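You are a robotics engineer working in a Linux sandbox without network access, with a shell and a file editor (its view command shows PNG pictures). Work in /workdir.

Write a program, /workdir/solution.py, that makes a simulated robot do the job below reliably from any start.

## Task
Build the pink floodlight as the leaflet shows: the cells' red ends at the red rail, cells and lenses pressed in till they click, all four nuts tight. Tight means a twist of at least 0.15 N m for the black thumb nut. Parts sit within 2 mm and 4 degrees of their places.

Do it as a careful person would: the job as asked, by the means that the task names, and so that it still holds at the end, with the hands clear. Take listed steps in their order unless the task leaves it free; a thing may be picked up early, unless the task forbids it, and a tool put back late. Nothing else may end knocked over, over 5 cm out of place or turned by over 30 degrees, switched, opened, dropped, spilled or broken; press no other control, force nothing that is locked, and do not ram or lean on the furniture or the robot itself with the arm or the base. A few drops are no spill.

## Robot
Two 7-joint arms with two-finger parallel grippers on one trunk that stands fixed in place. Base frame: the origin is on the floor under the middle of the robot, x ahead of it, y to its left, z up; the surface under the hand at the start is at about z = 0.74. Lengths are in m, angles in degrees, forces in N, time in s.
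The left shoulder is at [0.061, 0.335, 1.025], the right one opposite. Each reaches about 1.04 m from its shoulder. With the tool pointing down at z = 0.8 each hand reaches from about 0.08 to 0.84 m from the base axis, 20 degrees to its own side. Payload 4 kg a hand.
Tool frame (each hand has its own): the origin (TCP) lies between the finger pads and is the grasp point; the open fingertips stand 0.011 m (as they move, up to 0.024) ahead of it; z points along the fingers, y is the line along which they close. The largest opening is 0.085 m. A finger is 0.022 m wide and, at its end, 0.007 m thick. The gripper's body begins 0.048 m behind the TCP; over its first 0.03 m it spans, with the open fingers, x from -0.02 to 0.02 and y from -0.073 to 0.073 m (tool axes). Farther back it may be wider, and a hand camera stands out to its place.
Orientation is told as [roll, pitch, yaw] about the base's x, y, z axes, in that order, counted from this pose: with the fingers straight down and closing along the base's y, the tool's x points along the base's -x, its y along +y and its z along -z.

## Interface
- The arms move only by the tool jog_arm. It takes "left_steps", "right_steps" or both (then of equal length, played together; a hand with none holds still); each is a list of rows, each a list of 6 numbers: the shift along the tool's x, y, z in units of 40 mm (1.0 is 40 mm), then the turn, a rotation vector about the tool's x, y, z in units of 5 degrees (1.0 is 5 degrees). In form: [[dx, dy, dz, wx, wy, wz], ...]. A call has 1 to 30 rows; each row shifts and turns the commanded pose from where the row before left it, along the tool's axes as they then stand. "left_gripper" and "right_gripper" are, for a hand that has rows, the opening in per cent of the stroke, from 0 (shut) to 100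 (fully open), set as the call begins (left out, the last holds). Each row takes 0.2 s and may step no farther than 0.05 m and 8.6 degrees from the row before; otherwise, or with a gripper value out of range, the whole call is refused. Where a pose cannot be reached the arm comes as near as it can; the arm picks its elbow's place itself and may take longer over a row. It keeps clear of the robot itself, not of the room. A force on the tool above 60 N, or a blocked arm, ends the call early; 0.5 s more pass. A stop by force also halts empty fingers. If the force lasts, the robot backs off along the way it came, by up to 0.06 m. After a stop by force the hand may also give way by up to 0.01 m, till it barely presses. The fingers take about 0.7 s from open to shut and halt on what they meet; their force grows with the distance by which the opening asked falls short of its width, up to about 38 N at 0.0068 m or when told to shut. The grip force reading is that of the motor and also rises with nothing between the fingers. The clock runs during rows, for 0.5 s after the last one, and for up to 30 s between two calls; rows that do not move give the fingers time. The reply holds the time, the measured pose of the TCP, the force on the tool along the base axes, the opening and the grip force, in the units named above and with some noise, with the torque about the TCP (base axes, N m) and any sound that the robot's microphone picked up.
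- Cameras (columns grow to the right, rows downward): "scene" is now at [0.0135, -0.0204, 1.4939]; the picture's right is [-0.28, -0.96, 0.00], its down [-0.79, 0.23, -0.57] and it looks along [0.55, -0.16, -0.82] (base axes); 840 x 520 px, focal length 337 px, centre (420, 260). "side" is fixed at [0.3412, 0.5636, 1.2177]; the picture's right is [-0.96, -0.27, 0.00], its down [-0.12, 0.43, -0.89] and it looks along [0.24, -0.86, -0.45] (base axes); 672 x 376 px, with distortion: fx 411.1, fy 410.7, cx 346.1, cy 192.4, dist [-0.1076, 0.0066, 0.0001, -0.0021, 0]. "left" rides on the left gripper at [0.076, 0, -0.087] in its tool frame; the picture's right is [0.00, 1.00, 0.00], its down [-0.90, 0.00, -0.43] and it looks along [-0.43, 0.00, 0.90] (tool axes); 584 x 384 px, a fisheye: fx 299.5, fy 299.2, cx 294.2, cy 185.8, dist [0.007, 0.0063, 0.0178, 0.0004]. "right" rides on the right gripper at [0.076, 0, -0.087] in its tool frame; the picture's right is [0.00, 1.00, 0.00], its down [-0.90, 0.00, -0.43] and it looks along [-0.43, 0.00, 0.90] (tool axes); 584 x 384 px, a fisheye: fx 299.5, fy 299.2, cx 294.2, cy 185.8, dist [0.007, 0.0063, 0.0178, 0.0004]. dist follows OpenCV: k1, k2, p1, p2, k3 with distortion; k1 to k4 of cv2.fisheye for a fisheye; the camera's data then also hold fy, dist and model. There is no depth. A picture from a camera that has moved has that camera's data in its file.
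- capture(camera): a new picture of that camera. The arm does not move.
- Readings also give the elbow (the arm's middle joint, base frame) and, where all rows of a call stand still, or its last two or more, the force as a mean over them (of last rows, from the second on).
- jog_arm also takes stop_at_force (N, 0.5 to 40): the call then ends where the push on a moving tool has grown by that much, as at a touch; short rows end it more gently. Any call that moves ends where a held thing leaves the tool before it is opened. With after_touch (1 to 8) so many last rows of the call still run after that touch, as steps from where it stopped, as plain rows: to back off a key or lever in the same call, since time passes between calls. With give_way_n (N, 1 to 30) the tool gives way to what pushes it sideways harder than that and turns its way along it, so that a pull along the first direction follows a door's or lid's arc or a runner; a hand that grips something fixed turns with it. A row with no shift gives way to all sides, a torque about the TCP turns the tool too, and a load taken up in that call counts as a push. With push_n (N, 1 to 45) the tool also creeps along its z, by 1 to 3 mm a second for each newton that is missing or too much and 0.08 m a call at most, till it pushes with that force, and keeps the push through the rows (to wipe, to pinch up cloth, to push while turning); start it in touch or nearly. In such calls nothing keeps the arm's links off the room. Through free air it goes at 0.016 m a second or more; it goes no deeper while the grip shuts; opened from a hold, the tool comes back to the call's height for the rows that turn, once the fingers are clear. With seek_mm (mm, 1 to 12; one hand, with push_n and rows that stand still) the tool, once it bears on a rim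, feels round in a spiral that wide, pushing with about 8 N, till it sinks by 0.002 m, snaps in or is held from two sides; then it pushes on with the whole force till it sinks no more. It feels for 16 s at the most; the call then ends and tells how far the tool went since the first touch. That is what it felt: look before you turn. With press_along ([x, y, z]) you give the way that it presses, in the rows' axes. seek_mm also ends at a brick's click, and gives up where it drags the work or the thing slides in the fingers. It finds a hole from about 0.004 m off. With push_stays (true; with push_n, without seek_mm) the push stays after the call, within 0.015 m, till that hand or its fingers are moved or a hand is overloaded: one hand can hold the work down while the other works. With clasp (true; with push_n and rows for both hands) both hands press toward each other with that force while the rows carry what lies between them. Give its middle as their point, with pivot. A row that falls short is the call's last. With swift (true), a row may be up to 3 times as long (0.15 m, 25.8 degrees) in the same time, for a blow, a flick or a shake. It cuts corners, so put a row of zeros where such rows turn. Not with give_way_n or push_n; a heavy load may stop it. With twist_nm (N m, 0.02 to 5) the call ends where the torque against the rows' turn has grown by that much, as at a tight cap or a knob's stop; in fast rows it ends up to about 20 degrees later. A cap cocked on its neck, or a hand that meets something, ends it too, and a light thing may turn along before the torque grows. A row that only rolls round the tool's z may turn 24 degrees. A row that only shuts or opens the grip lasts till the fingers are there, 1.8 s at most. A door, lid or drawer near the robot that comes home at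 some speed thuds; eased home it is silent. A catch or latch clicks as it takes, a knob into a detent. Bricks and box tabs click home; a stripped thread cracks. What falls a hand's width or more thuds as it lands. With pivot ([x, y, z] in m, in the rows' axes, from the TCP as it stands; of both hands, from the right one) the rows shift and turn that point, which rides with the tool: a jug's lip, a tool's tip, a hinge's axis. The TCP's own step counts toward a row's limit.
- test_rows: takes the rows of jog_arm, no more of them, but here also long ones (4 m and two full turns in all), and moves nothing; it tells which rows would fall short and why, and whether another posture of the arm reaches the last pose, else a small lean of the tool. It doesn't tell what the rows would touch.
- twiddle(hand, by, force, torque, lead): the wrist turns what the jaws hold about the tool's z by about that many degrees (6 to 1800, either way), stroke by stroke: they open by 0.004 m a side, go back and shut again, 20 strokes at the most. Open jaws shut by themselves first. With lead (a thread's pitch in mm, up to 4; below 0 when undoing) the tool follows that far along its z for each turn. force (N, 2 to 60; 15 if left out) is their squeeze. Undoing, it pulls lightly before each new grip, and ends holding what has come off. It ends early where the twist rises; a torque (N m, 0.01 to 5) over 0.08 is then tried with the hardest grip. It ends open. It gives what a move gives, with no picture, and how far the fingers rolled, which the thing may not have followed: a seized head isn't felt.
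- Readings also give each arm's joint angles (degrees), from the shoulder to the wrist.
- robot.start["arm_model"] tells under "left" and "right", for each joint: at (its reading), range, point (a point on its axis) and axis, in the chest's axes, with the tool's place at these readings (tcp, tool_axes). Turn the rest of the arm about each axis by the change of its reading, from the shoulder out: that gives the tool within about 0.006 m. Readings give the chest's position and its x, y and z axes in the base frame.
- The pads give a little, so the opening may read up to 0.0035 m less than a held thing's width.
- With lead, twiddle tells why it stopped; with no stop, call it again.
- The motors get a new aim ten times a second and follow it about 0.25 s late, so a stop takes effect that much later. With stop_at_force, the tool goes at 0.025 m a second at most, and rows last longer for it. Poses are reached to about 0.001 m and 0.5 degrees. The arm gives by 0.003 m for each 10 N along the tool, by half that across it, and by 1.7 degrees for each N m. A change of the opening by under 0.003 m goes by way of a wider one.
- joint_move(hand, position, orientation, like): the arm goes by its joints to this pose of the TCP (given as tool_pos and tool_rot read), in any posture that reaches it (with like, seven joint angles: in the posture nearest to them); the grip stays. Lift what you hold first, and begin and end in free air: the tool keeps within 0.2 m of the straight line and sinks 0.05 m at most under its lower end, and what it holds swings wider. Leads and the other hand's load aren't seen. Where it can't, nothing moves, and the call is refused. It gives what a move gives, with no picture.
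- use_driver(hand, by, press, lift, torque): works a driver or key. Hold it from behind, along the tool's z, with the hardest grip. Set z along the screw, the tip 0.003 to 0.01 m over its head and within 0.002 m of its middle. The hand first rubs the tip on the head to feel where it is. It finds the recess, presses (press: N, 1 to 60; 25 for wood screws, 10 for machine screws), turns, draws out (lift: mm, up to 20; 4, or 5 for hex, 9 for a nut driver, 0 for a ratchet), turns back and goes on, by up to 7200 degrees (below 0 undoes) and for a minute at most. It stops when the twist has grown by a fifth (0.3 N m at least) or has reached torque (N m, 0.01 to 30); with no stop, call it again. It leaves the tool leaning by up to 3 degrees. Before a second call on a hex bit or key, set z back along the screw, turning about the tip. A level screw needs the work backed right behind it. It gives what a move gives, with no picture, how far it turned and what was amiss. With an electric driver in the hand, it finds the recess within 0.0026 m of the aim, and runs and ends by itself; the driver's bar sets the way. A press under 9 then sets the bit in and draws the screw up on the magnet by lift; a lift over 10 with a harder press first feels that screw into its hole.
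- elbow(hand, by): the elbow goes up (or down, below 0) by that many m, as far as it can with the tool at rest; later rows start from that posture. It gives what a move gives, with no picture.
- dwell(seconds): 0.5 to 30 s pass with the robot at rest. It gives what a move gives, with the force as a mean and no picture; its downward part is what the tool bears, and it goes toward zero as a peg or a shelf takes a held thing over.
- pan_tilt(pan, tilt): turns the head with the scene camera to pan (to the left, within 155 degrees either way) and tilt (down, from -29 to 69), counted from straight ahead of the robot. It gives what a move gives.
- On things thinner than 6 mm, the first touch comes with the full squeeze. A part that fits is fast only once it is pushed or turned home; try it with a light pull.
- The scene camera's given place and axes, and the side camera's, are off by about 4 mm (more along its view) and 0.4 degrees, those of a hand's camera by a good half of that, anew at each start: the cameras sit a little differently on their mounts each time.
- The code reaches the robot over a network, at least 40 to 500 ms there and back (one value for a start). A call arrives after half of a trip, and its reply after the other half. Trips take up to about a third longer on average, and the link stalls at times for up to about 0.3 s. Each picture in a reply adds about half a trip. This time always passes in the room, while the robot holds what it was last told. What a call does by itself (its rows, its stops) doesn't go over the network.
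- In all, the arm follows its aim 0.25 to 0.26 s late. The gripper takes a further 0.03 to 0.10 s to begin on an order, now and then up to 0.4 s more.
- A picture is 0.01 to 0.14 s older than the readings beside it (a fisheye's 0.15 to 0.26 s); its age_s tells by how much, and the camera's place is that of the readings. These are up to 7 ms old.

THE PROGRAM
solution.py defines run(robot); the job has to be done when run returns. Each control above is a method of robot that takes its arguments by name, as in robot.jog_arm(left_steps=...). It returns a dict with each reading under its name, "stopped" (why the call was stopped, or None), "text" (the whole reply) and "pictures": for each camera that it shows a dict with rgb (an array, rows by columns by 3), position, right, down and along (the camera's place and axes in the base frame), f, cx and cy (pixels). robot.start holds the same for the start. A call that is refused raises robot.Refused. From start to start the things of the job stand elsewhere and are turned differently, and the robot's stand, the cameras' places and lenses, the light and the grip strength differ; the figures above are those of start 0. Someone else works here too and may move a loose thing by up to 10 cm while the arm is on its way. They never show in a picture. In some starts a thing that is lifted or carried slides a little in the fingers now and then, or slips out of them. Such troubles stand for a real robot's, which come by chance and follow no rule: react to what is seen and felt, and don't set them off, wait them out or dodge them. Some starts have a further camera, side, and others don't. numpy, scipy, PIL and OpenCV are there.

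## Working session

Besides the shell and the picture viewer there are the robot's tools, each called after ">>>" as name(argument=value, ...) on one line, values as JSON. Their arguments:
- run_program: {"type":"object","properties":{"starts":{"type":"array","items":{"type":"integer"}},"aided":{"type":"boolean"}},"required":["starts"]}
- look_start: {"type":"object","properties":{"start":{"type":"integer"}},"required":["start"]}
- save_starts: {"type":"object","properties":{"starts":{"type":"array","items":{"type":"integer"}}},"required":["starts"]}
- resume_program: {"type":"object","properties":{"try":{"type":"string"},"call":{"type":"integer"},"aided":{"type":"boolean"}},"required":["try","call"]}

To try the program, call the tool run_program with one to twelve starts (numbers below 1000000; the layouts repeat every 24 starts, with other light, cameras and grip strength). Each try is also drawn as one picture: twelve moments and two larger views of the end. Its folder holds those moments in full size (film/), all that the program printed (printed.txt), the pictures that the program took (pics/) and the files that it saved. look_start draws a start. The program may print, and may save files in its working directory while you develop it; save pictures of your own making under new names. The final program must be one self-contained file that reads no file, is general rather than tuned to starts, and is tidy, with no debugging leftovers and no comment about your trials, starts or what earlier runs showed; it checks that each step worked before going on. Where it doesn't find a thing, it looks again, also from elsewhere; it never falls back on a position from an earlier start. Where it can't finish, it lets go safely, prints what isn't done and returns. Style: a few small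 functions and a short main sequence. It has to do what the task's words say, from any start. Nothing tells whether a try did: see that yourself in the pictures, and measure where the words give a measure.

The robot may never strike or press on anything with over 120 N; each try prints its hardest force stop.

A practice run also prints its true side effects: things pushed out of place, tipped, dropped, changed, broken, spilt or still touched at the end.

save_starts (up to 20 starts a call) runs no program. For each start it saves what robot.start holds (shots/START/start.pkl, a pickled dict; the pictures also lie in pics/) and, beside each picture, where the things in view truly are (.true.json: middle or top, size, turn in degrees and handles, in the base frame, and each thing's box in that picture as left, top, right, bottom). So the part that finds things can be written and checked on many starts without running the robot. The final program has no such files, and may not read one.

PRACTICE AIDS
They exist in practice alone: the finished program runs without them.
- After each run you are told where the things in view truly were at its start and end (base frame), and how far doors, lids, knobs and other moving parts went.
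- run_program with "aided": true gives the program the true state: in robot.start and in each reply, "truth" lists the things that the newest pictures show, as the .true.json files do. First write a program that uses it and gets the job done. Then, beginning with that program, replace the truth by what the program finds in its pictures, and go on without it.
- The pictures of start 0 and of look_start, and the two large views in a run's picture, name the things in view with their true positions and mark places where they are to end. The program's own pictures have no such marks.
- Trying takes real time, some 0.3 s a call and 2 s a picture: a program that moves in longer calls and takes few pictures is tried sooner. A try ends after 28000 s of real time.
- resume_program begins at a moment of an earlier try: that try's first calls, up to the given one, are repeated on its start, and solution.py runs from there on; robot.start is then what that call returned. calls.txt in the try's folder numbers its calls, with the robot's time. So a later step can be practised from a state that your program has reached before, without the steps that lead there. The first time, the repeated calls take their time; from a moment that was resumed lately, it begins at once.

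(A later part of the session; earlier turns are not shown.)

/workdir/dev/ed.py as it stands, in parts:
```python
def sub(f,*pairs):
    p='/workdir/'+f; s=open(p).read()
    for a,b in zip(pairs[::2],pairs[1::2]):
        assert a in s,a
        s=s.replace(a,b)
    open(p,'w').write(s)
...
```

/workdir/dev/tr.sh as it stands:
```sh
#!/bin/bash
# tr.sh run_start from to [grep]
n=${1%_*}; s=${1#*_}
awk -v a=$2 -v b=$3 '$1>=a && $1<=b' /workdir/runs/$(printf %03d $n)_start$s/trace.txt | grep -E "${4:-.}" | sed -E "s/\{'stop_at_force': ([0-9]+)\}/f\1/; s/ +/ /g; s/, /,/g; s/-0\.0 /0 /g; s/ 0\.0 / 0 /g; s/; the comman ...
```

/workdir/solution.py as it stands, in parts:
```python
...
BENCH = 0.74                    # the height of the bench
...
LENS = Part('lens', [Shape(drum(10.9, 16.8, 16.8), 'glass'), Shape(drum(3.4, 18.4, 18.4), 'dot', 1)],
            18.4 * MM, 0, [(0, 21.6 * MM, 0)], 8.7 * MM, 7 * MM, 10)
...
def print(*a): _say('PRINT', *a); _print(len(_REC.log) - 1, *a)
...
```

```bash
cd /workdir && sed -n 300,600p src/4_job.py
```

```text
    raise Failed(f'the {part.name} does not go into its place')


def set_down(arm, tool):
    arm.move(raised(tool, 0.025), step=0.025)
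    arm.feel(raised(tool, -3 * MM), 4)
    arm.let_go()


def seen_in_place(bench, arm, part, at):
    """Looks into the case, from other sides too if need be; tells whether the part is at its place."""
    fitted = {**bench.fitted, part.name: bench.fitted[part.name] + [at]}
    for shift in SIDES:
        view = bench.peer(foot(bench.case) + shift, 0.14, arm)
        if bench.track(view, fitted):
            seat = bench.case @ seat_of(part, at)
            T, quality = fit([view], part, seat, LYING, 5)
            if quality > 0.55 and apart(T, seat) < 2 * MM:
                return True
    return False


def press_home(bench, arm, part):
    """Presses on the fitted parts of this kind with the shut fingers, till all are clicked in."""
    for at in bench.fitted[part.name][::-1] * 2:
        if part.press and bench.unclicked() > 0:
            top = apply(bench.case @ seat_of(part, at), 18 * MM * UP)
            roll = wrap(heading(bench.case[:3, 0]) - heading(top - arm.shoulder), 180)
            tool = arm.facing(top, (0, 0, -tip_length(0)), roll)
            bench.use(arm).move(above(tool), raised(tool, 0.03), gap=0)
            arm.feel(raised(tool, -8 * MM), 1.5 * part.press)
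            arm.rise()
            bench.find_case(arm)
    if bench.unclicked() > 0:
        raise Failed('a cell or a lens is not clicked in')


def ways_in(case, part, at):
    """The poses at its place in which a part leaves room for the fingers."""
    seat = case @ seat_of(part, at)
    return [rolled(seat, 6 * np.sign(at[1]))] if part is CELL else alike(seat, 15 if part is NUT else 180)


def bring(bench, plan, part, held, at):
    """Carries out the plan for the held part; tells whether that took it all the way to its place."""
    arm, clicks = plan.arm, plan.arm.clicks
    try:
        carry(bench, arm, part, held, plan.goal)
        if not bench.over_case(plan.goal):
            set_down(arm, plan.goal @ inv(held))
            return False
        insert(bench, plan, part, held)
    finally:
        if arm.load:
            arm.rise()
            arm.move(above(plan.source @ plan.hold), step=0.025)
            set_down(arm, plan.source @ plan.hold)
    if not seen_in_place(bench, arm, part, at) and arm.clicks <= clicks:
        raise Failed(f'the {part.name} is not seen at its place')
    return True


def lies_at(part, T, goal):
    corners = part.shapes[0].points
    return any(abs(apply(S, corners) - apply(goal, corners)).max() < 3 * MM for S in alike(T, part.period))


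def find_fallen(bench, part):
    """The pose of the part that was last held, if it now lies tilted, on something or in the case."""
    arm, place = bench.holder, bench.holder.spot
    if not is_plate(part):
        bench.find_case(arm)
    views = [bench.peer(place + shift, 0.14 + 0.8 * extent(part), arm) for shift in SIDES]
    filled = [bench.case @ seat_of(part, at) for at in bench.fitted[part.name]]
    for T in recognise_fallen(views, part, place, 0.09):
        astray = not lies_at(part, T, laid_flat(T)) if is_plate(part) else bench.over_case(T)
        if astray and all(norm((T - seat)[:3, 3]) > 0.012 for seat in filled):
            return T
    return None


def retrieve(bench, part, T, home, goals):
    """Grips a fallen part, to lay it on the mat or, failing that, to bring it straight to a goal."""
    def hindrance(tool, width):
        room = clearance(apply(tool, hand_points(width + SLACK)), bench.case) / MM
        return max(0, 5 - room) ** 2 + (angle_between(-UP, tool[:3, 2]) / 15) ** 2 if room else np.inf

    sources = [rolled(T, angle) for angle in range(-24, 25, 6)] if part is CELL else alike(T, part.period)
    bench.survey()
    places = bench.free_places(extent(part) + 0.012)[:3]
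    stops = alike(home, 180) + [S for place in places for S in alike(pose(place), 60)]
    for ends in (stops, goals):
        plan = choose_grip(bench.arms, part, sources, ends, hindrance)
        if plan:
            return plan, take(bench, plan, part)
    raise Failed(f'the fallen {part.name} cannot be gripped')


def install(bench, part, at):
    """Brings one part to its place in the case; after a mishap it looks where the part has got to."""
    home, mishap = None, False
    for _ in range(8):
        try:
            fallen = find_fallen(bench, part) if mishap and home is not None else None
            if fallen is None:
                if mishap:
                    bench.find_case()
                plan, held = fetch(bench, part, ways_in(bench.case, part, at))
                home = plan.source
            elif lies_at(part, fallen, bench.case @ seat_of(part, at)):
                break
            else:
                plan, held = retrieve(bench, part, fallen, home, ways_in(bench.case, part, at))
            if bring(bench, plan, part, held, at):
                break
        except Failed as trouble:
            print(f'{trouble}; trying again')
            mishap = True
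            bench.troubled.add(part.name)
    else:
        raise Failed(f'a {part.name} could not be fitted')
    bench.fitted[part.name].append(at)
    press_home(bench, bench.holder, part)


# ---------------------------------------------------------------- the nuts

FLAT = 45               # a nut's flats repeat after this turn
STROKE = 7 * FLAT
TIGHT = 0.24            # N m: the twist that is asked for, 0.15, with room for the readings' noise


def stud(case, at):
    return (case @ seat_of(NUT, at))[:3, 3]


def nearer_pose(bench):
    """The nearest free pose of the case in which each hand stands upright over its two studs."""
    def reached(case):
        return all(norm(bench.arms[at[1] < 0].span(above(pose(stud(case, at)) @ FINGERS_DOWN)))
                   < ARM_LENGTH - 0.012 for at in STUDS)

    def cost(case):
        rim = apply(case, slab(58, 100, 0, 0, 20))
        cells = np.clip(((rim - places[0, 0])[:, :2] / (3 * MM)).astype(int), 0, len(room) - 1)
        return (apart(case, bench.case) + angle_between(case[:3, 0], bench.case[:3, 0]) * MM
                + 5 * max(0, 0.025 - room[tuple(cells.T)].min()))

    own = apply(bench.case, slab(75, 115, 0, 90))
    places, room = clearance_map(bench.survey(), foot(bench.case), 0.3, 3 * MM, [own])
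    cases = [pose((dx * MM, dy * MM, 0)) @ bench.case @ pose(yaw=yaw)
             for dx, dy, yaw in product(range(0, -180, -10), range(-60, 61, 20), range(-20, 21, 5))]
    cases = list(filter(reached, cases))
    if not cases:
        raise Failed('the studs are out of reach')
    return min(cases, key=cost)


def slide_case(bench, goal):
    """Slides the case over the mat by the bar of its frame."""
    for _ in range(4):
        if apart(bench.case, goal) < 6 * MM and angle_between(bench.case[:3, 0], goal[:3, 0]) < 3:
            return
        plan = choose_grip(bench.arms, FRAME, [bench.case @ seat_of(FRAME)], [goal @ seat_of(FRAME)])
        if not plan:
            break
        with attempt():
            held = take(bench, plan, FRAME)
            plan.arm.feel(plan.goal @ inv(held), 25, 5 * MM)
            bench.case = laid_flat(plan.arm.tool @ held)
        plan.arm.let_go()
        bench.find_case(plan.arm)
    raise Failed('the case cannot be slid to where it should be')


def spin(angle, pitch=0.0, step=22.5):
    """Rows that roll the tool and follow a thread."""
    count = max(1, int(np.ceil(abs(angle) / step)))
    return [(np.array([0, 0, pitch / MM / 360, 0, 0, 1]) * angle / count / ROW_UNITS).tolist()] * count


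def free_turn(roll):
    """The turn, in whole flats, that is left of a stroke at this roll of the wrist."""
    return (roll + STROKE / 2 + 1) // FLAT * FLAT


def straddle(arm, place):
    """Sets the open fingers round a nut, with the wrist wound back; returns the tool's place."""
    tool = arm.facing(place, (0, 0, -0.029), STROKE / 2)
    arm.move(raised(tool, 0.025), gap=0.036)
    if arm.feel(tool, 5):
        raise Failed('a finger met a nut')
    return tool[:3, 3]


def tighten(arm):
    """Turns on in small steps with the full grip; tells whether the nut has come to be tight."""
    arm.grip(0)
    twists = [0.0, 0.0]
    while arm.roll(arm.aim) > -STROKE / 2 and len(twists) < 25:
        jog({arm: spin(4)})
        twists.append(arm.moment[2])
        if np.mean(twists[-3:]) > TIGHT:
            return True
    return False


def wind_back(arm, place):
    """Rows that, once the fingers are open, centre the tool on a place and wind the wrist back."""
    upright = pose(place, decompose(arm.aim)[1]) @ FINGERS_DOWN
    return STILL * 2 + arm.rows(upright) + spin(-free_turn(-arm.roll(arm.aim)))


def screw_down(bench, studs):
    """Screws down two opposite nuts ({arm: stud}); each hand keeps the case still for the other."""
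    places = {arm: straddle(arm, stud(bench.case, at)) for arm, at in studs.items()}
    for _ in range(16):
        rolls = {arm: arm.roll(arm.aim) for arm, at in studs.items() if at not in bench.tight}
        strokes = {arm: spin(free_turn(roll), THREAD_PITCH) for arm, roll in rolls.items()}
        stiff = jog({arm: STILL * 3 + strokes.get(arm, []) + STILL for arm in studs}, 0.0205, twist_nm=0.1)
        if min(arm.gap for arm in studs) < 0.0215:
            raise Failed('the fingers missed a nut')
        for arm, roll in rolls.items():
            firm, at = stiff and tighten(arm), studs[arm]
            bench.depths[at] += (roll - arm.roll(arm.aim)) / 360 * THREAD_PITCH
            if firm and bench.depths[at] < 0.8 * THREAD_LENGTH:
                raise Failed('a nut jams before it is down')
            if firm:
                bench.tight.add(at)
        if bench.tight.issuperset(studs.values()):
            return
        jog({arm: wind_back(arm, places[arm] - min(bench.depths[at], THREAD_LENGTH) * UP)
             for arm, at in studs.items()}, 0.034)
    raise Failed('a nut does not get tight')


def fasten(bench):
    """Tightens the nuts with the case drawn nearer to the hands, and puts the case back."""
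    home, near = bench.case, nearer_pose(bench)
    left, right = bench.arms
    for (x, y), _ in product(STUDS[1::2], range(3)):
        studs = {left: (x, y), right: (-x, -y)}
        if not bench.tight.issuperset(studs.values()):
            slide_case(bench, near)
            bench.find_case(left)
            with attempt():
                screw_down(bench, studs)
            for arm in studs:
                arm.let_go(SLACK)
            bench.find_case(left)
    slide_case(bench, home)


# ---------------------------------------------------------------- the job

STEPS = [(CELL, BAYS), (BOARD, MIDDLE), (LENS, SOCKETS), (FILTER, MIDDLE), (FRAME, MIDDLE), (NUT, STUDS)]


def report(bench):
    missing = {f'{part.name} to fit': len(places) - len(bench.fitted[part.name]) for part, places in STEPS}
    missing.update({'part to click in': bench.unclicked(), 'nut to tighten': len(STUDS) - len(bench.tight)})
    undone = [f'{count} x {what}' for what, count in missing.items() if count > 0]
    print('Not done: ' + ', '.join(undone) if undone else 'The floodlight is built.')


def run(robot):
    bench = Bench(robot)
    try:
        bench.calibrate()
        bench.find_case()
        bench.middle = foot(bench.case) - (0.1, 0, 0)
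        for part, places in STEPS:
            for at in places:
                install(bench, part, at)
        fasten(bench)
    except (Failed, robot.Refused) as trouble:
        print(f'Stopped: {trouble}')
        for arm in bench.arms:
            arm.let_go()
    report(bench)
    bench.use(None)
```

```bash
cd /workdir && cat runs/043_start91/printed.txt; dev/tr.sh 43_91 238 300 | cut -c1-200 | head -90
```

```text
244 a part slipped out of the right hand; trying again
255 the fallen lens cannot be gripped; trying again
537 the nut has shifted in the fingers; trying again
743 The floodlight is built.
real 2917 cpu 34
238 fit take lens 560.6 -50.1 740.0 | 0 0.0 -94.0 q 0.92 d [ 0.3 -0.1 -0. ] 
240 jog r t 474.8 f5 [0.5608,-0.0495,0.7738] [-0.1,0.0,-93.9] F [0.7,-0.9,0.1] M -0.02 g 0.033 
241 TAKE lens right cost 0.1 gap 0.0222 real 823
243 fit regard lens 663.3 -81.7 828.4 | 0 0 -179.7 q 0.54 d [ 1.4 -0.3 -0.1] 
243 fit regard lens 654.8 -81.7 816.5 | 0 4.9 -179.7 q 0.58 d [ -7.1 -0.3 -12. ] 
243 fit track case 686.4 -121.6 740.0 | 0 0 0.1 q 0.92 d [ 0.4 0.2 -0. ] 
244 jog r t 483.6 {} [0.6084,-0.0645,0.8621] [0.0,0.0,-134.9] F [-0.3,-0.6,-0.2] M -0.02 g 0 STOP heard: thud stopped in row 8 (right hand): the held thing left the tool
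244 PRINT a part slipped out of the right hand; trying again
246 fit track case 686.0 -121.8 740.0 | 0 0 -0.2 q 0.97 d [-0.4 -0.1 -0. ] 
252 fit recognise_fallen lens 672.1 -131.9 729.5 | 1.8 -1.8 3.9 q 0.38 d [ 3. -2.1 -10.5] 
252 fit recognise_fallen lens 675.3 -135.0 727.9 | -3.4 -9.7 5.8 q 0.42 d [ 3.3 -3.1 -1.6] 
252 fit recognise_fallen lens 674.9 -135.3 727.1 | -4.6 -6.0 12.9 q 0.43 d [-0.5 -0.3 -0.9] 
252 fit recognise_fallen lens 546.1 9.8 742.3 | -9.1 -8.9 -2.0 q 0.43 d [ 3. -2. 2.3] 
252 fit recognise_fallen lens 546.0 9.7 741.9 | -9.1 -9.3 -4.1 q 0.43 d [-0. -0. -0.3] 
252 fit recognise_fallen lens 546.0 9.8 741.9 | -8.6 -9.3 -4.7 q 0.44 d [-0.1 0.1 -0. ] 
252 fit recognise_fallen lens 687.8 -113.7 710.2 | -11.1 58.8 -10.2 q 0.36 d [ -7.7 -5.5 -29.8] 
252 fit recognise_fallen lens 704.3 -126.5 658.8 | -16.7 66.4 -16.1 q 0.32 d [ 16.5 -12.8 -51.4] 
252 fit recognise_fallen lens 716.1 -128.6 626.9 | -25.0 76.0 -26.5 q 0.44 d [ 11.8 -2.1 -31.9] 
252 fit recognise_fallen lens 655.0 -82.6 754.4 | -4.0 21.1 -2.0 q 0.79 d [-9.3 -0.8 14.4] 
252 fit recognise_fallen lens 652.6 -81.9 756.4 | -2.0 28.5 -1.3 q 0.68 d [-2.4 0.8 2.1] 
252 fit recognise_fallen lens 653.9 -81.7 755.4 | -2.3 24.4 -4.3 q 0.82 d [ 1.3 0.2 -1. ] 
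252 fit recognise_fallen lens 703.7 -169.2 702.2 | 3.0 20.8 0.1 q 0.22 d [ 8.2 -19. -37.8] 
252 fit recognise_fallen lens 725.5 -184.5 652.1 | 17.0 7.9 -2.3 q 0.22 d [ 21.8 -15.3 -50.1] 
252 fit recognise_fallen lens 729.2 -190.0 643.2 | 1.1 8.5 -3.9 q 0.24 d [ 3.7 -5.5 -8.9] 
252 fit recognise_fallen lens 675.1 -8.6 738.1 | -3.2 -0.7 9.7 q 0.05 d [-10.8 3.6 -1.9] 
252 fit recognise_fallen lens 675.1 -8.6 738.1 | -3.2 -0.7 9.7 q 0.00 d [0. 0. 0.] 
252 fit recognise_fallen lens 681.1 -6.1 737.5 | 6.5 -15.0 5.3 q 0.07 d [ 6. 2.5 -0.6] 
252 fit recognise_fallen lens 681.3 -8.2 741.3 | -23.6 -72.7 11.2 q 0.10 d [13.4 5.2 1.3] 
252 fit recognise_fallen lens 673.0 -23.6 734.6 | -61.2 -69.1 5.9 q 0.14 d [ -8.3 -15.5 -6.8] 
252 fit recognise_fallen lens 663.4 -33.9 746.0 | -92.1 -71.1 45.9 q 0.13 d [ -9.6 -10.3 11.4] 
252 fit recognise_fallen lens 686.5 -79.8 749.2 | -2.1 2.9 -11.7 q 0.15 d [-3. -0.4 9.2] 
252 fit recognise_fallen lens 685.5 -82.0 753.9 | -12.0 -2.0 -18.5 q 0.19 d [-1. -2.2 4.7] 
252 fit recognise_fallen lens 685.4 -82.2 755.6 | -10.0 -2.5 -7.7 q 0.21 d [-0. -0.3 1.7] 
252 fit recognise_fallen lens 663.5 -108.5 733.6 | -0.6 -60.2 0 q 0.29 d [14.8 -3.9 -6.4] 
252 fit recognise_fallen lens 662.1 -104.9 746.7 | 27.4 -72.9 -9.4 q 0.32 d [-1.4 3.7 13. ] 
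252 fit recognise_fallen lens 661.8 -105.4 748.7 | 30.5 -76.6 -8.5 q 0.30 d [-0.3 -0.5 2. ] 
252 fit recognise_fallen lens 613.2 -151.4 723.6 | 4.4 10.6 6.2 q 0.10 d [ -1.9 -6. -16.4] 
252 fit recognise_fallen lens 612.8 -155.7 721.9 | -9.1 13.7 6.3 q 0.05 d [-0.4 -4.2 -1.6] 
252 fit recognise_fallen lens 614.4 -157.9 726.5 | -11.0 7.5 6.9 q 0.14 d [ 1.6 -2.3 4.6] 
252 fit recognise_fallen lens 661.1 -121.2 770.8 | 1.0 1.8 4.3 q 0.99 d [-3.2 2.6 10.8] 
252 fit recognise_fallen lens 661.1 -121.2 770.8 | 1.1 1.8 5.8 q 0.99 d [0. 0. 0.] 
252 fit recognise_fallen lens 661.0 -121.2 770.8 | 1.1 1.9 7.3 q 0.99 d [-0.1 -0. 0. ] 
252 fit recognise_fallen lens 545.7 9.8 742.1 | -9.1 -7.8 -1.8 q 0.44 d [ -3.4 5.2 -17.9] 
252 fit recognise_fallen lens 545.9 9.8 742.1 | -8.8 -9.1 -5.6 q 0.44 d [ 0.2 -0.1 0. ] 
252 fit recognise_fallen lens 546.1 10.0 742.1 | -7.2 -9.9 -9.9 q 0.46 d [0.1 0.2 0.1] 
252 fit recognise_fallen lens 666.3 -103.0 772.6 | 7.9 61.3 5.3 q 0.48 d [-22. 1.6 12.6] 
252 fit recognise_fallen lens 667.4 -105.6 770.0 | 5.2 63.0 6.6 q 0.51 d [ 1.1 -2.6 -2.6] 
252 fit recognise_fallen lens 659.6 -106.1 788.6 | 10.4 73.7 11.0 q 0.52 d [-7.8 -0.5 18.6] 
252 fit recognise_fallen lens 690.4 -170.1 721.3 | -52.8 45.3 -18.7 q 0.10 d [ 3.3 -28.3 -38.7] 
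252 fit recognise_fallen lens 710.6 -197.0 681.9 | -66.6 49.4 -17.5 q 0.15 d [ 20.2 -26.9 -39.3] 
252 fit recognise_fallen lens 714.5 -195.5 679.2 | -50.9 44.1 9.3 q 0.22 d [ 3.8 1.5 -2.7] 
252 fit recognise_fallen lens 684.7 -18.2 760.0 | 0 0.0 0 q 0.00 d [0. 0. 0.] 
252 fit recognise_fallen lens 684.7 -18.2 760.0 | 0 0.0 0 q 0.00 d [0. 0. 0.] 
252 fit recognise_fallen lens 684.7 -18.2 760.0 | 0 0.0 0 q 0.00 d [0. 0. 0.] 
252 fit recognise_fallen lens 653.8 -82.6 755.5 | -2.7 24.6 1.0 q 0.72 d [-5.7 -2. -4.5] 
252 fit recognise_fallen lens 652.1 -82.2 757.1 | -2.9 30.3 -0.4 q 0.68 d [-1.7 0.4 1.6] 
252 fit recognise_fallen lens 653.7 -82.7 755.6 | -5.5 24.8 -4.5 q 0.83 d [ 1.6 -0.5 -1.6] 
252 fit recognise_fallen lens 654.3 2.2 787.0 | 63.5 -23.9 -20.9 q 0.08 d [-12.4 21.6 27. ] 
252 fit recognise_fallen lens 663.1 -4.6 791.0 | 30.0 -21.8 -12.0 q 0.13 d [ 8.8 -6.8 4. ] 
252 fit recognise_fallen lens 661.0 -11.7 781.7 | 0 -14.6 -16.1 q 0.25 d [-2.2 -7.1 -9.4] 
252 fit recognise_fallen lens 661.0 -121.2 770.8 | 0.9 1.9 4.0 q 1.00 d [ 2.7 -2.2 -9.2] 
252 fit recognise_fallen lens 661.1 -121.2 770.8 | 1.1 1.8 6.2 q 0.99 d [0. 0. 0.] 
252 fit recognise_fallen lens 661.0 -121.2 770.9 | 1.3 1.8 10.1 q 0.99 d [-0.1 0. 0.1] 
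252 fit recognise_fallen lens 579.2 -2.1 783.1 | 0.4 -29.7 1.0 q 0.03 d [25.3 -0.7 3.1] 
252 fit recognise_fallen lens 581.9 -1.5 780.2 | 15.5 -42.3 -3.8 q 0.04 d [ 2.6 0.6 -2.9] 
252 fit recognise_fallen lens 584.1 0.8 790.0 | 25.6 -46.4 -11.2 q 0.12 d [2.2 2.3 9.8] 
252 fit recognise_fallen lens 693.8 -54.5 787.3 | 43.9 -64.7 -32.6 q 0.00 d [ 18.7 -31.5 7.3] 
252 fit recognise_fallen lens 701.5 -59.3 759.6 | -3.4 -47.7 -21.8 q 0.16 d [ 7.7 -4.7 -27.7] 
252 fit recognise_fallen lens 701.7 -60.7 754.0 | -9.1 -43.2 -25.9 q 0.27 d [ 0.1 -1.5 -5.6] 
252 fit recognise_fallen lens 610.3 -155.9 768.3 | 13.3 -21.9 -1.3 q 0.29 d [ 6. -2.1 -11.7] 
252 fit recognise_fallen lens 609.6 -157.6 771.2 | 4.6 -17.4 1.4 q 0.21 d [-0.7 -1.7 2.9] 
252 fit recognise_fallen lens 603.7 -157.5 766.2 | 8.1 -2.7 6.2 q 0.41 d [-5.9 0.1 -5. ] 
252 fit recognise_fallen lens 694.2 -163.7 760.7 | -6.1 29.4 -9.6 q 0.16 d [ -3.7 -9.9 -19.3] 
252 fit recognise_fallen lens 692.6 -144.8 757.0 | 56.1 38.9 0.5 q 0.15 d [-1.6 18.9 -3.6] 
252 fit recognise_fallen lens 689.9 -132.7 777.7 | 54.2 30.9 -13.0 q 0.40 d [-2.7 12.1 20.7] 
252 fit recognise_fallen lens 669.1 -44.1 791.1 | -90.9 -53.1 52.6 q 0.18 d [ 12. -21.1 11.1] 
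252 fit recognise_fallen lens 668.8 -36.4 800.5 | -119.4 -41.3 102.4 q 0.19 d [-0.3 7.7 9.4] 
252 fit recognise_fallen lens 666.6 -33.2 806.5 | -121.8 -33.3 117.3 q 0.36 d [-2.2 3.2 6. ] 
252 fit recognise_fallen lens 665.1 -139.3 774.9 | -56.4 62.1 -35.0 q 0.31 d [-14.8 -5.9 -5.1] 
252 fit recognise_fallen lens 661.6 -136.6 783.0 | -39.0 65.4 -40.9 q 0.32 d [-3.5 2.7 8. ] 
252 fit recognise_fallen lens 663.3 -133.5 779.0 | -29.5 60.5 -33.2 q 0.27 d [ 1.7 3.1 -3.9] 
252 fit recognise_fallen lens 670.9 -113.8 759.5 | -4.3 69.8 -5.0 q 0.52 d [ -9. -11.6 -20.5] 
252 fit recognise_fallen lens 664.5 -108.6 776.3 | -3.9 66.8 -5.4 q 0.54 d [-6.4 5.2 16.7] 
252 fit recognise_fallen lens 666.7 -110.3 771.8 | -5.7 61.2 -5.3 q 0.65 d [ 2.2 -1.7 -4.5] 
252 fit recognise_fallen lens 642.9 -87.3 788.7 | -19.5 0.7 -4.0 q 0.26 d [-7. -7.9 8.7] 
252 fit recognise_fallen lens 647.1 -95.3 782.4 | -49.2 -1.3 -0.9 q 0.29 d [ 4.2 -8. -6.2] 
252 fit recognise_fallen lens 649.8 -96.5 783.4 | -56.9 -9.5 3.2 q 0.31 d [ 2.7 -1.1 1. ] 
252 fit recognise_fallen lens 581.5 13.0 780.0 | 0 0.0 0 q 0.00 d [0. 0. 0.] 
252 fit recognise_fallen lens 581.5 13.0 780.0 | 0 0.0 0 q 0.00 d [0. 0. 0.] 
252 fit recognise_fallen lens 583.1 13.7 774.7 | -18.0 -8.2 1.6 q 0.09 d [ 1.6 0.7 -5.3] 
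```

```bash
cd /workdir && dev/tr.sh 43_91 252 330 | grep -v recognise_fallen | grep -E "jog|PRINT|TAKE|seen_in|identify.*q (0\.[6-9]|1)|regard" | cut -c1-170 | head -50; ls runs/043_start91/pics | awk -F_ '$1>=242 && $1<=275' | tr '\n' ' '; head -20 dev/look.py
```

```text
255 PRINT the fallen lens cannot be gripped; trying again
278 fit identify lens 543.6 12.1 740.0 | 0 0.0 0.8 q 0.79 d [ 0.3 -0.5 0. ] 
285 jog l t 560.0 f5 [0.5466,0.0037,0.7683] [0.1,-23.9,105.7] F [0.3,0.3,0.5] M -0.02 g 0.0343 
286 TAKE lens left cost 6.0 gap 0.0217 real 965
289 jog l t 570.4 f4 [0.4885,0.0057,0.7689] [0.1,43.9,90.1] F [0.8,-0.6,-0.1] M 0.01 g 0.0214 STOP
306 fit identify lens 488.0 -3.9 740.0 | 0 0 -88.8 q 1.00 d [ 0.8 -0.1 0. ] 
313 jog l t 624.6 f5 [0.4882,-0.0128,0.7682] [0.2,-23.9,91.1] F [0.1,-0.6,0.3] M 0.01 g 0.0334 
314 TAKE lens left cost 6.0 gap 0.0216 real 1039
317 jog l t 634.8 f4 [0.4886,0.0053,0.7685] [0.1,43.8,90.1] F [0.4,-0.8,1.5] M 0 g 0.0216 STOP
242_scene.json 242_scene.png 244_right.json 244_right.png 246_right.json 246_right.png 248_right.json 248_right.png 253_right.json 253_right.png 256_right.json 256_right.png 263_right.json 263_right.png 266_scene.json 266_scene.png 268_right.json 268_right.png 270_right.json 270_right.png 272_right.json 272_right.png 274_right.json 274_right.png """look.py size cols run:call[:partname|:raw] ..."""
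from ov import *
from load import *
import sys
ims=[];size=int(sys.argv[1]);cache={};sq=False
for a in sys.argv[3:]:
    run,call,*o=a.split(':')
    if run not in cache: cache[run]=load(run)[0],pickle.load(open(rundir(run)+'/fits.pkl','rb'))
    pics,fits=cache[run]; p=[p for p in pics if p['call']>=int(call)][0]; v=hand_view(p)
    items={f[2][0]:(Part(*f[2])._replace(shapes=[Shape(*s) for s in f[2][1]]),f[4][0]) for f in fits if f[0]==p['call'] and (not o or f[2][0]==o[0])}
    sq|=bool(o and items)
    ims.append(overlay(v,list(items.values()),3 if o and items else 2,'auto' if o and items else None,mask=o!=['raw']))
sheet(ims,'v/a.png',int(sys.argv[2]),(size,size if sq else size*384//584))
```

```bash
cd /workdir && for d in runs/0{26,30,34,37,43}_start*; do awk -v d=$(basename $d) '/TAKE/{p=$3} /left the tool|slipped out/{ if ($0 ~ /left the tool/) pos=$0; if ($0 ~ /slipped out/) {print d, p, substr(pos,1,110); pos=""} }' $d/trace.txt; done | sed -E 's/ +/ /g' | cut -c1-140
```

```text
026_start30 cell 69 jog l t 155.0 {} [0.6426, 0.1195, 0.82] [5.5, -9.4, 142.3] F [-0.7, 0.8, 1.0] M -0.03 g 0.0 STOP stopp
026_start30 filter 419 jog r t 778.2 {} [0.7509, -0.262, 0.8625] [2.0, 2.0, 137.0] F [0.0, 0.9, 0.5] M 0.0 g 0.0 STOP stopped
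026_start31 board 116 jog r t 237.5 {} [0.601, -0.243, 0.8286] [0.3, -0.1, -129.5] F [0.5, 0.3, 4.1] M -0.01 g 0.0001 STOP s
026_start33 board 132 jog r t 249.6 {'stop_at_force': 4} [0.6854, -0.0511, 0.8322] [0.0, 0.5, -95.3] F [0.6, 0.3, 1.3] M 0.0
030_start45 frame 318 jog l t 487.9 {} [0.7124, 0.1353, 0.8617] [0.0, 9.1, -180.0] F [-0.1, -1.5, 0.2] M 0.04 g 0.0001 STOP 
030_start45 frame 341 jog l t 521.2 {} [0.7059, 0.1096, 0.8607] [0.3, 9.0, -179.7] F [-1.6, -1.7, -0.4] M 0.0 g 0.0001 STOP 
030_start48 filter 288 jog r t 448.2 {} [0.7094, -0.3549, 0.8614] [0.2, -0.1, 142.9] F [0.8, 1.1, -0.4] M -0.01 g 0.0 STOP st
034_start56 cell 99 jog r t 183.3 {} [0.6058, 0.0911, 0.8184] [1.0, -1.8, -28.5] F [0.8, -1.2, 0.5] M 0.03 g 0.0001 STOP s
034_start64 filter 286 jog r t 495.8 {} [0.7191, -0.327, 0.8501] [-0.3, 0.0, 105.7] F [0.7, 0.4, 1.7] M -0.01 g 0.0002 STOP s
034_start64 filter 308 jog r t 530.4 {} [0.718, -0.3275, 0.8617] [-0.5, -0.1, 105.3] F [0.6, 1.0, 0.9] M 0.05 g 0.0 STOP stop
034_start65 filter 286 jog r t 445.7 {} [0.7106, -0.255, 0.8123] [-0.1, 0.0, 122.5] F [-0.5, 0.2, 1.2] M -0.02 g 0.0001 STOP 
037_start72 filter 298 jog r t 486.9 {} [0.7175, -0.396, 0.8593] [-0.3, 0.2, 111.4] F [0.6, 0.7, 0.0] M 0.0 g 0.0003 STOP sto
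037_start72 filter 319 jog r t 516.7 {} [0.7115, -0.3989, 0.8225] [0.0, 0.1, 109.3] F [-1.7, 0.4, 0.7] M 0.03 g 0.0004 STOP s
037_start77 cell 69 jog r t 132.8 {} [0.6043, 0.1114, 0.8078] [0.2, 6.2, -108.8] F [1.0, -1.1, -0.4] M 0.04 g 0.0001 STOP 
043_start91 lens 244 jog r t 483.6 {} [0.6084, -0.0645, 0.8621] [0.0, 0.0, -134.9] F [-0.3, -0.6, -0.2] M -0.02 g 0.0 STOP 
043_start93 cell 51 jog l t 111.1 {} [0.634, 0.1859, 0.8091] [4.8, -0.3, 137.8] F [-0.5, -1.2, -0.1] M 0.01 g 0.0 STOP sto
043_start98 cell 75 jog l t 135.7 {} [0.5775, 0.2083, 0.8092] [-1.7, 11.7, -128.6] F [-0.3, -1.5, -0.5] M 0.04 g 0.0 STOP 
```

```bash
cd /workdir/dev && python - <<'E'
from ed import *
sub('4_job.py', """        if astray and all(norm((T - seat)[:3, 3]) > 0.012 for seat in filled):
""", """        bare_lamp = part is LENS and T[2, 3] < BENCH + 0.024    # it looks like a lens sunk into the board
        if astray and not bare_lamp and all(norm((T - seat)[:3, 3]) > 0.012 for seat in filled):
""")
E
cd /workdir && diff -r src src_043; dev/mk.sh && python dev/lint.py; awk 'length>110' solution.py; grep -nE "open\(|pickle|debug|truth|aided|import os|TODO|start [0-9]" solution.py; python -c "import solution; print(solution.run)"; wc -l solution.py
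```

```text
unused ['run']
<function run at 0x7ff75d306980>
1383 solution.py
Traceback (most recent call last):
  File "<stdin>", line 2, in <module>
  File "/workdir/dev/ed.py", line 2, in sub
    p='/workdir/'+f; s=open(p).read()
                       ~~~~^^^
FileNotFoundError: [Errno 2] No such file or directory: '/workdir/4_job.py'
```

```bash
cd /workdir/dev && python - <<'E'
from ed import *
sub('src/4_job.py', """        if astray and all(norm((T - seat)[:3, 3]) > 0.012 for seat in filled):
""", """        bare_lamp = part is LENS and T[2, 3] < BENCH + 0.024    # it looks like a lens sunk into the board
        if astray and not bare_lamp and all(norm((T - seat)[:3, 3]) > 0.012 for seat in filled):
""")
E
cd /workdir && diff -r src src_043; dev/mk.sh && python dev/lint.py; awk 'length>110' solution.py; grep -nE "open\(|pickle|debug|truth|aided|import os|TODO|start [0-9]" solution.py; python -c "import solution; print(solution.run)"; wc -l solution.py
```

```text
diff -r src/4_job.py src_043/4_job.py
376,377c376
<         bare_lamp = part is LENS and T[2, 3] < BENCH + 0.024    # it looks like a lens sunk into the board
<         if astray and not bare_lamp and all(norm((T - seat)[:3, 3]) > 0.012 for seat in filled):
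---
>         if astray and all(norm((T - seat)[:3, 3]) > 0.012 for seat in filled):
unused ['run']
<function run at 0x7f7a54e2e980>
1384 solution.py
```

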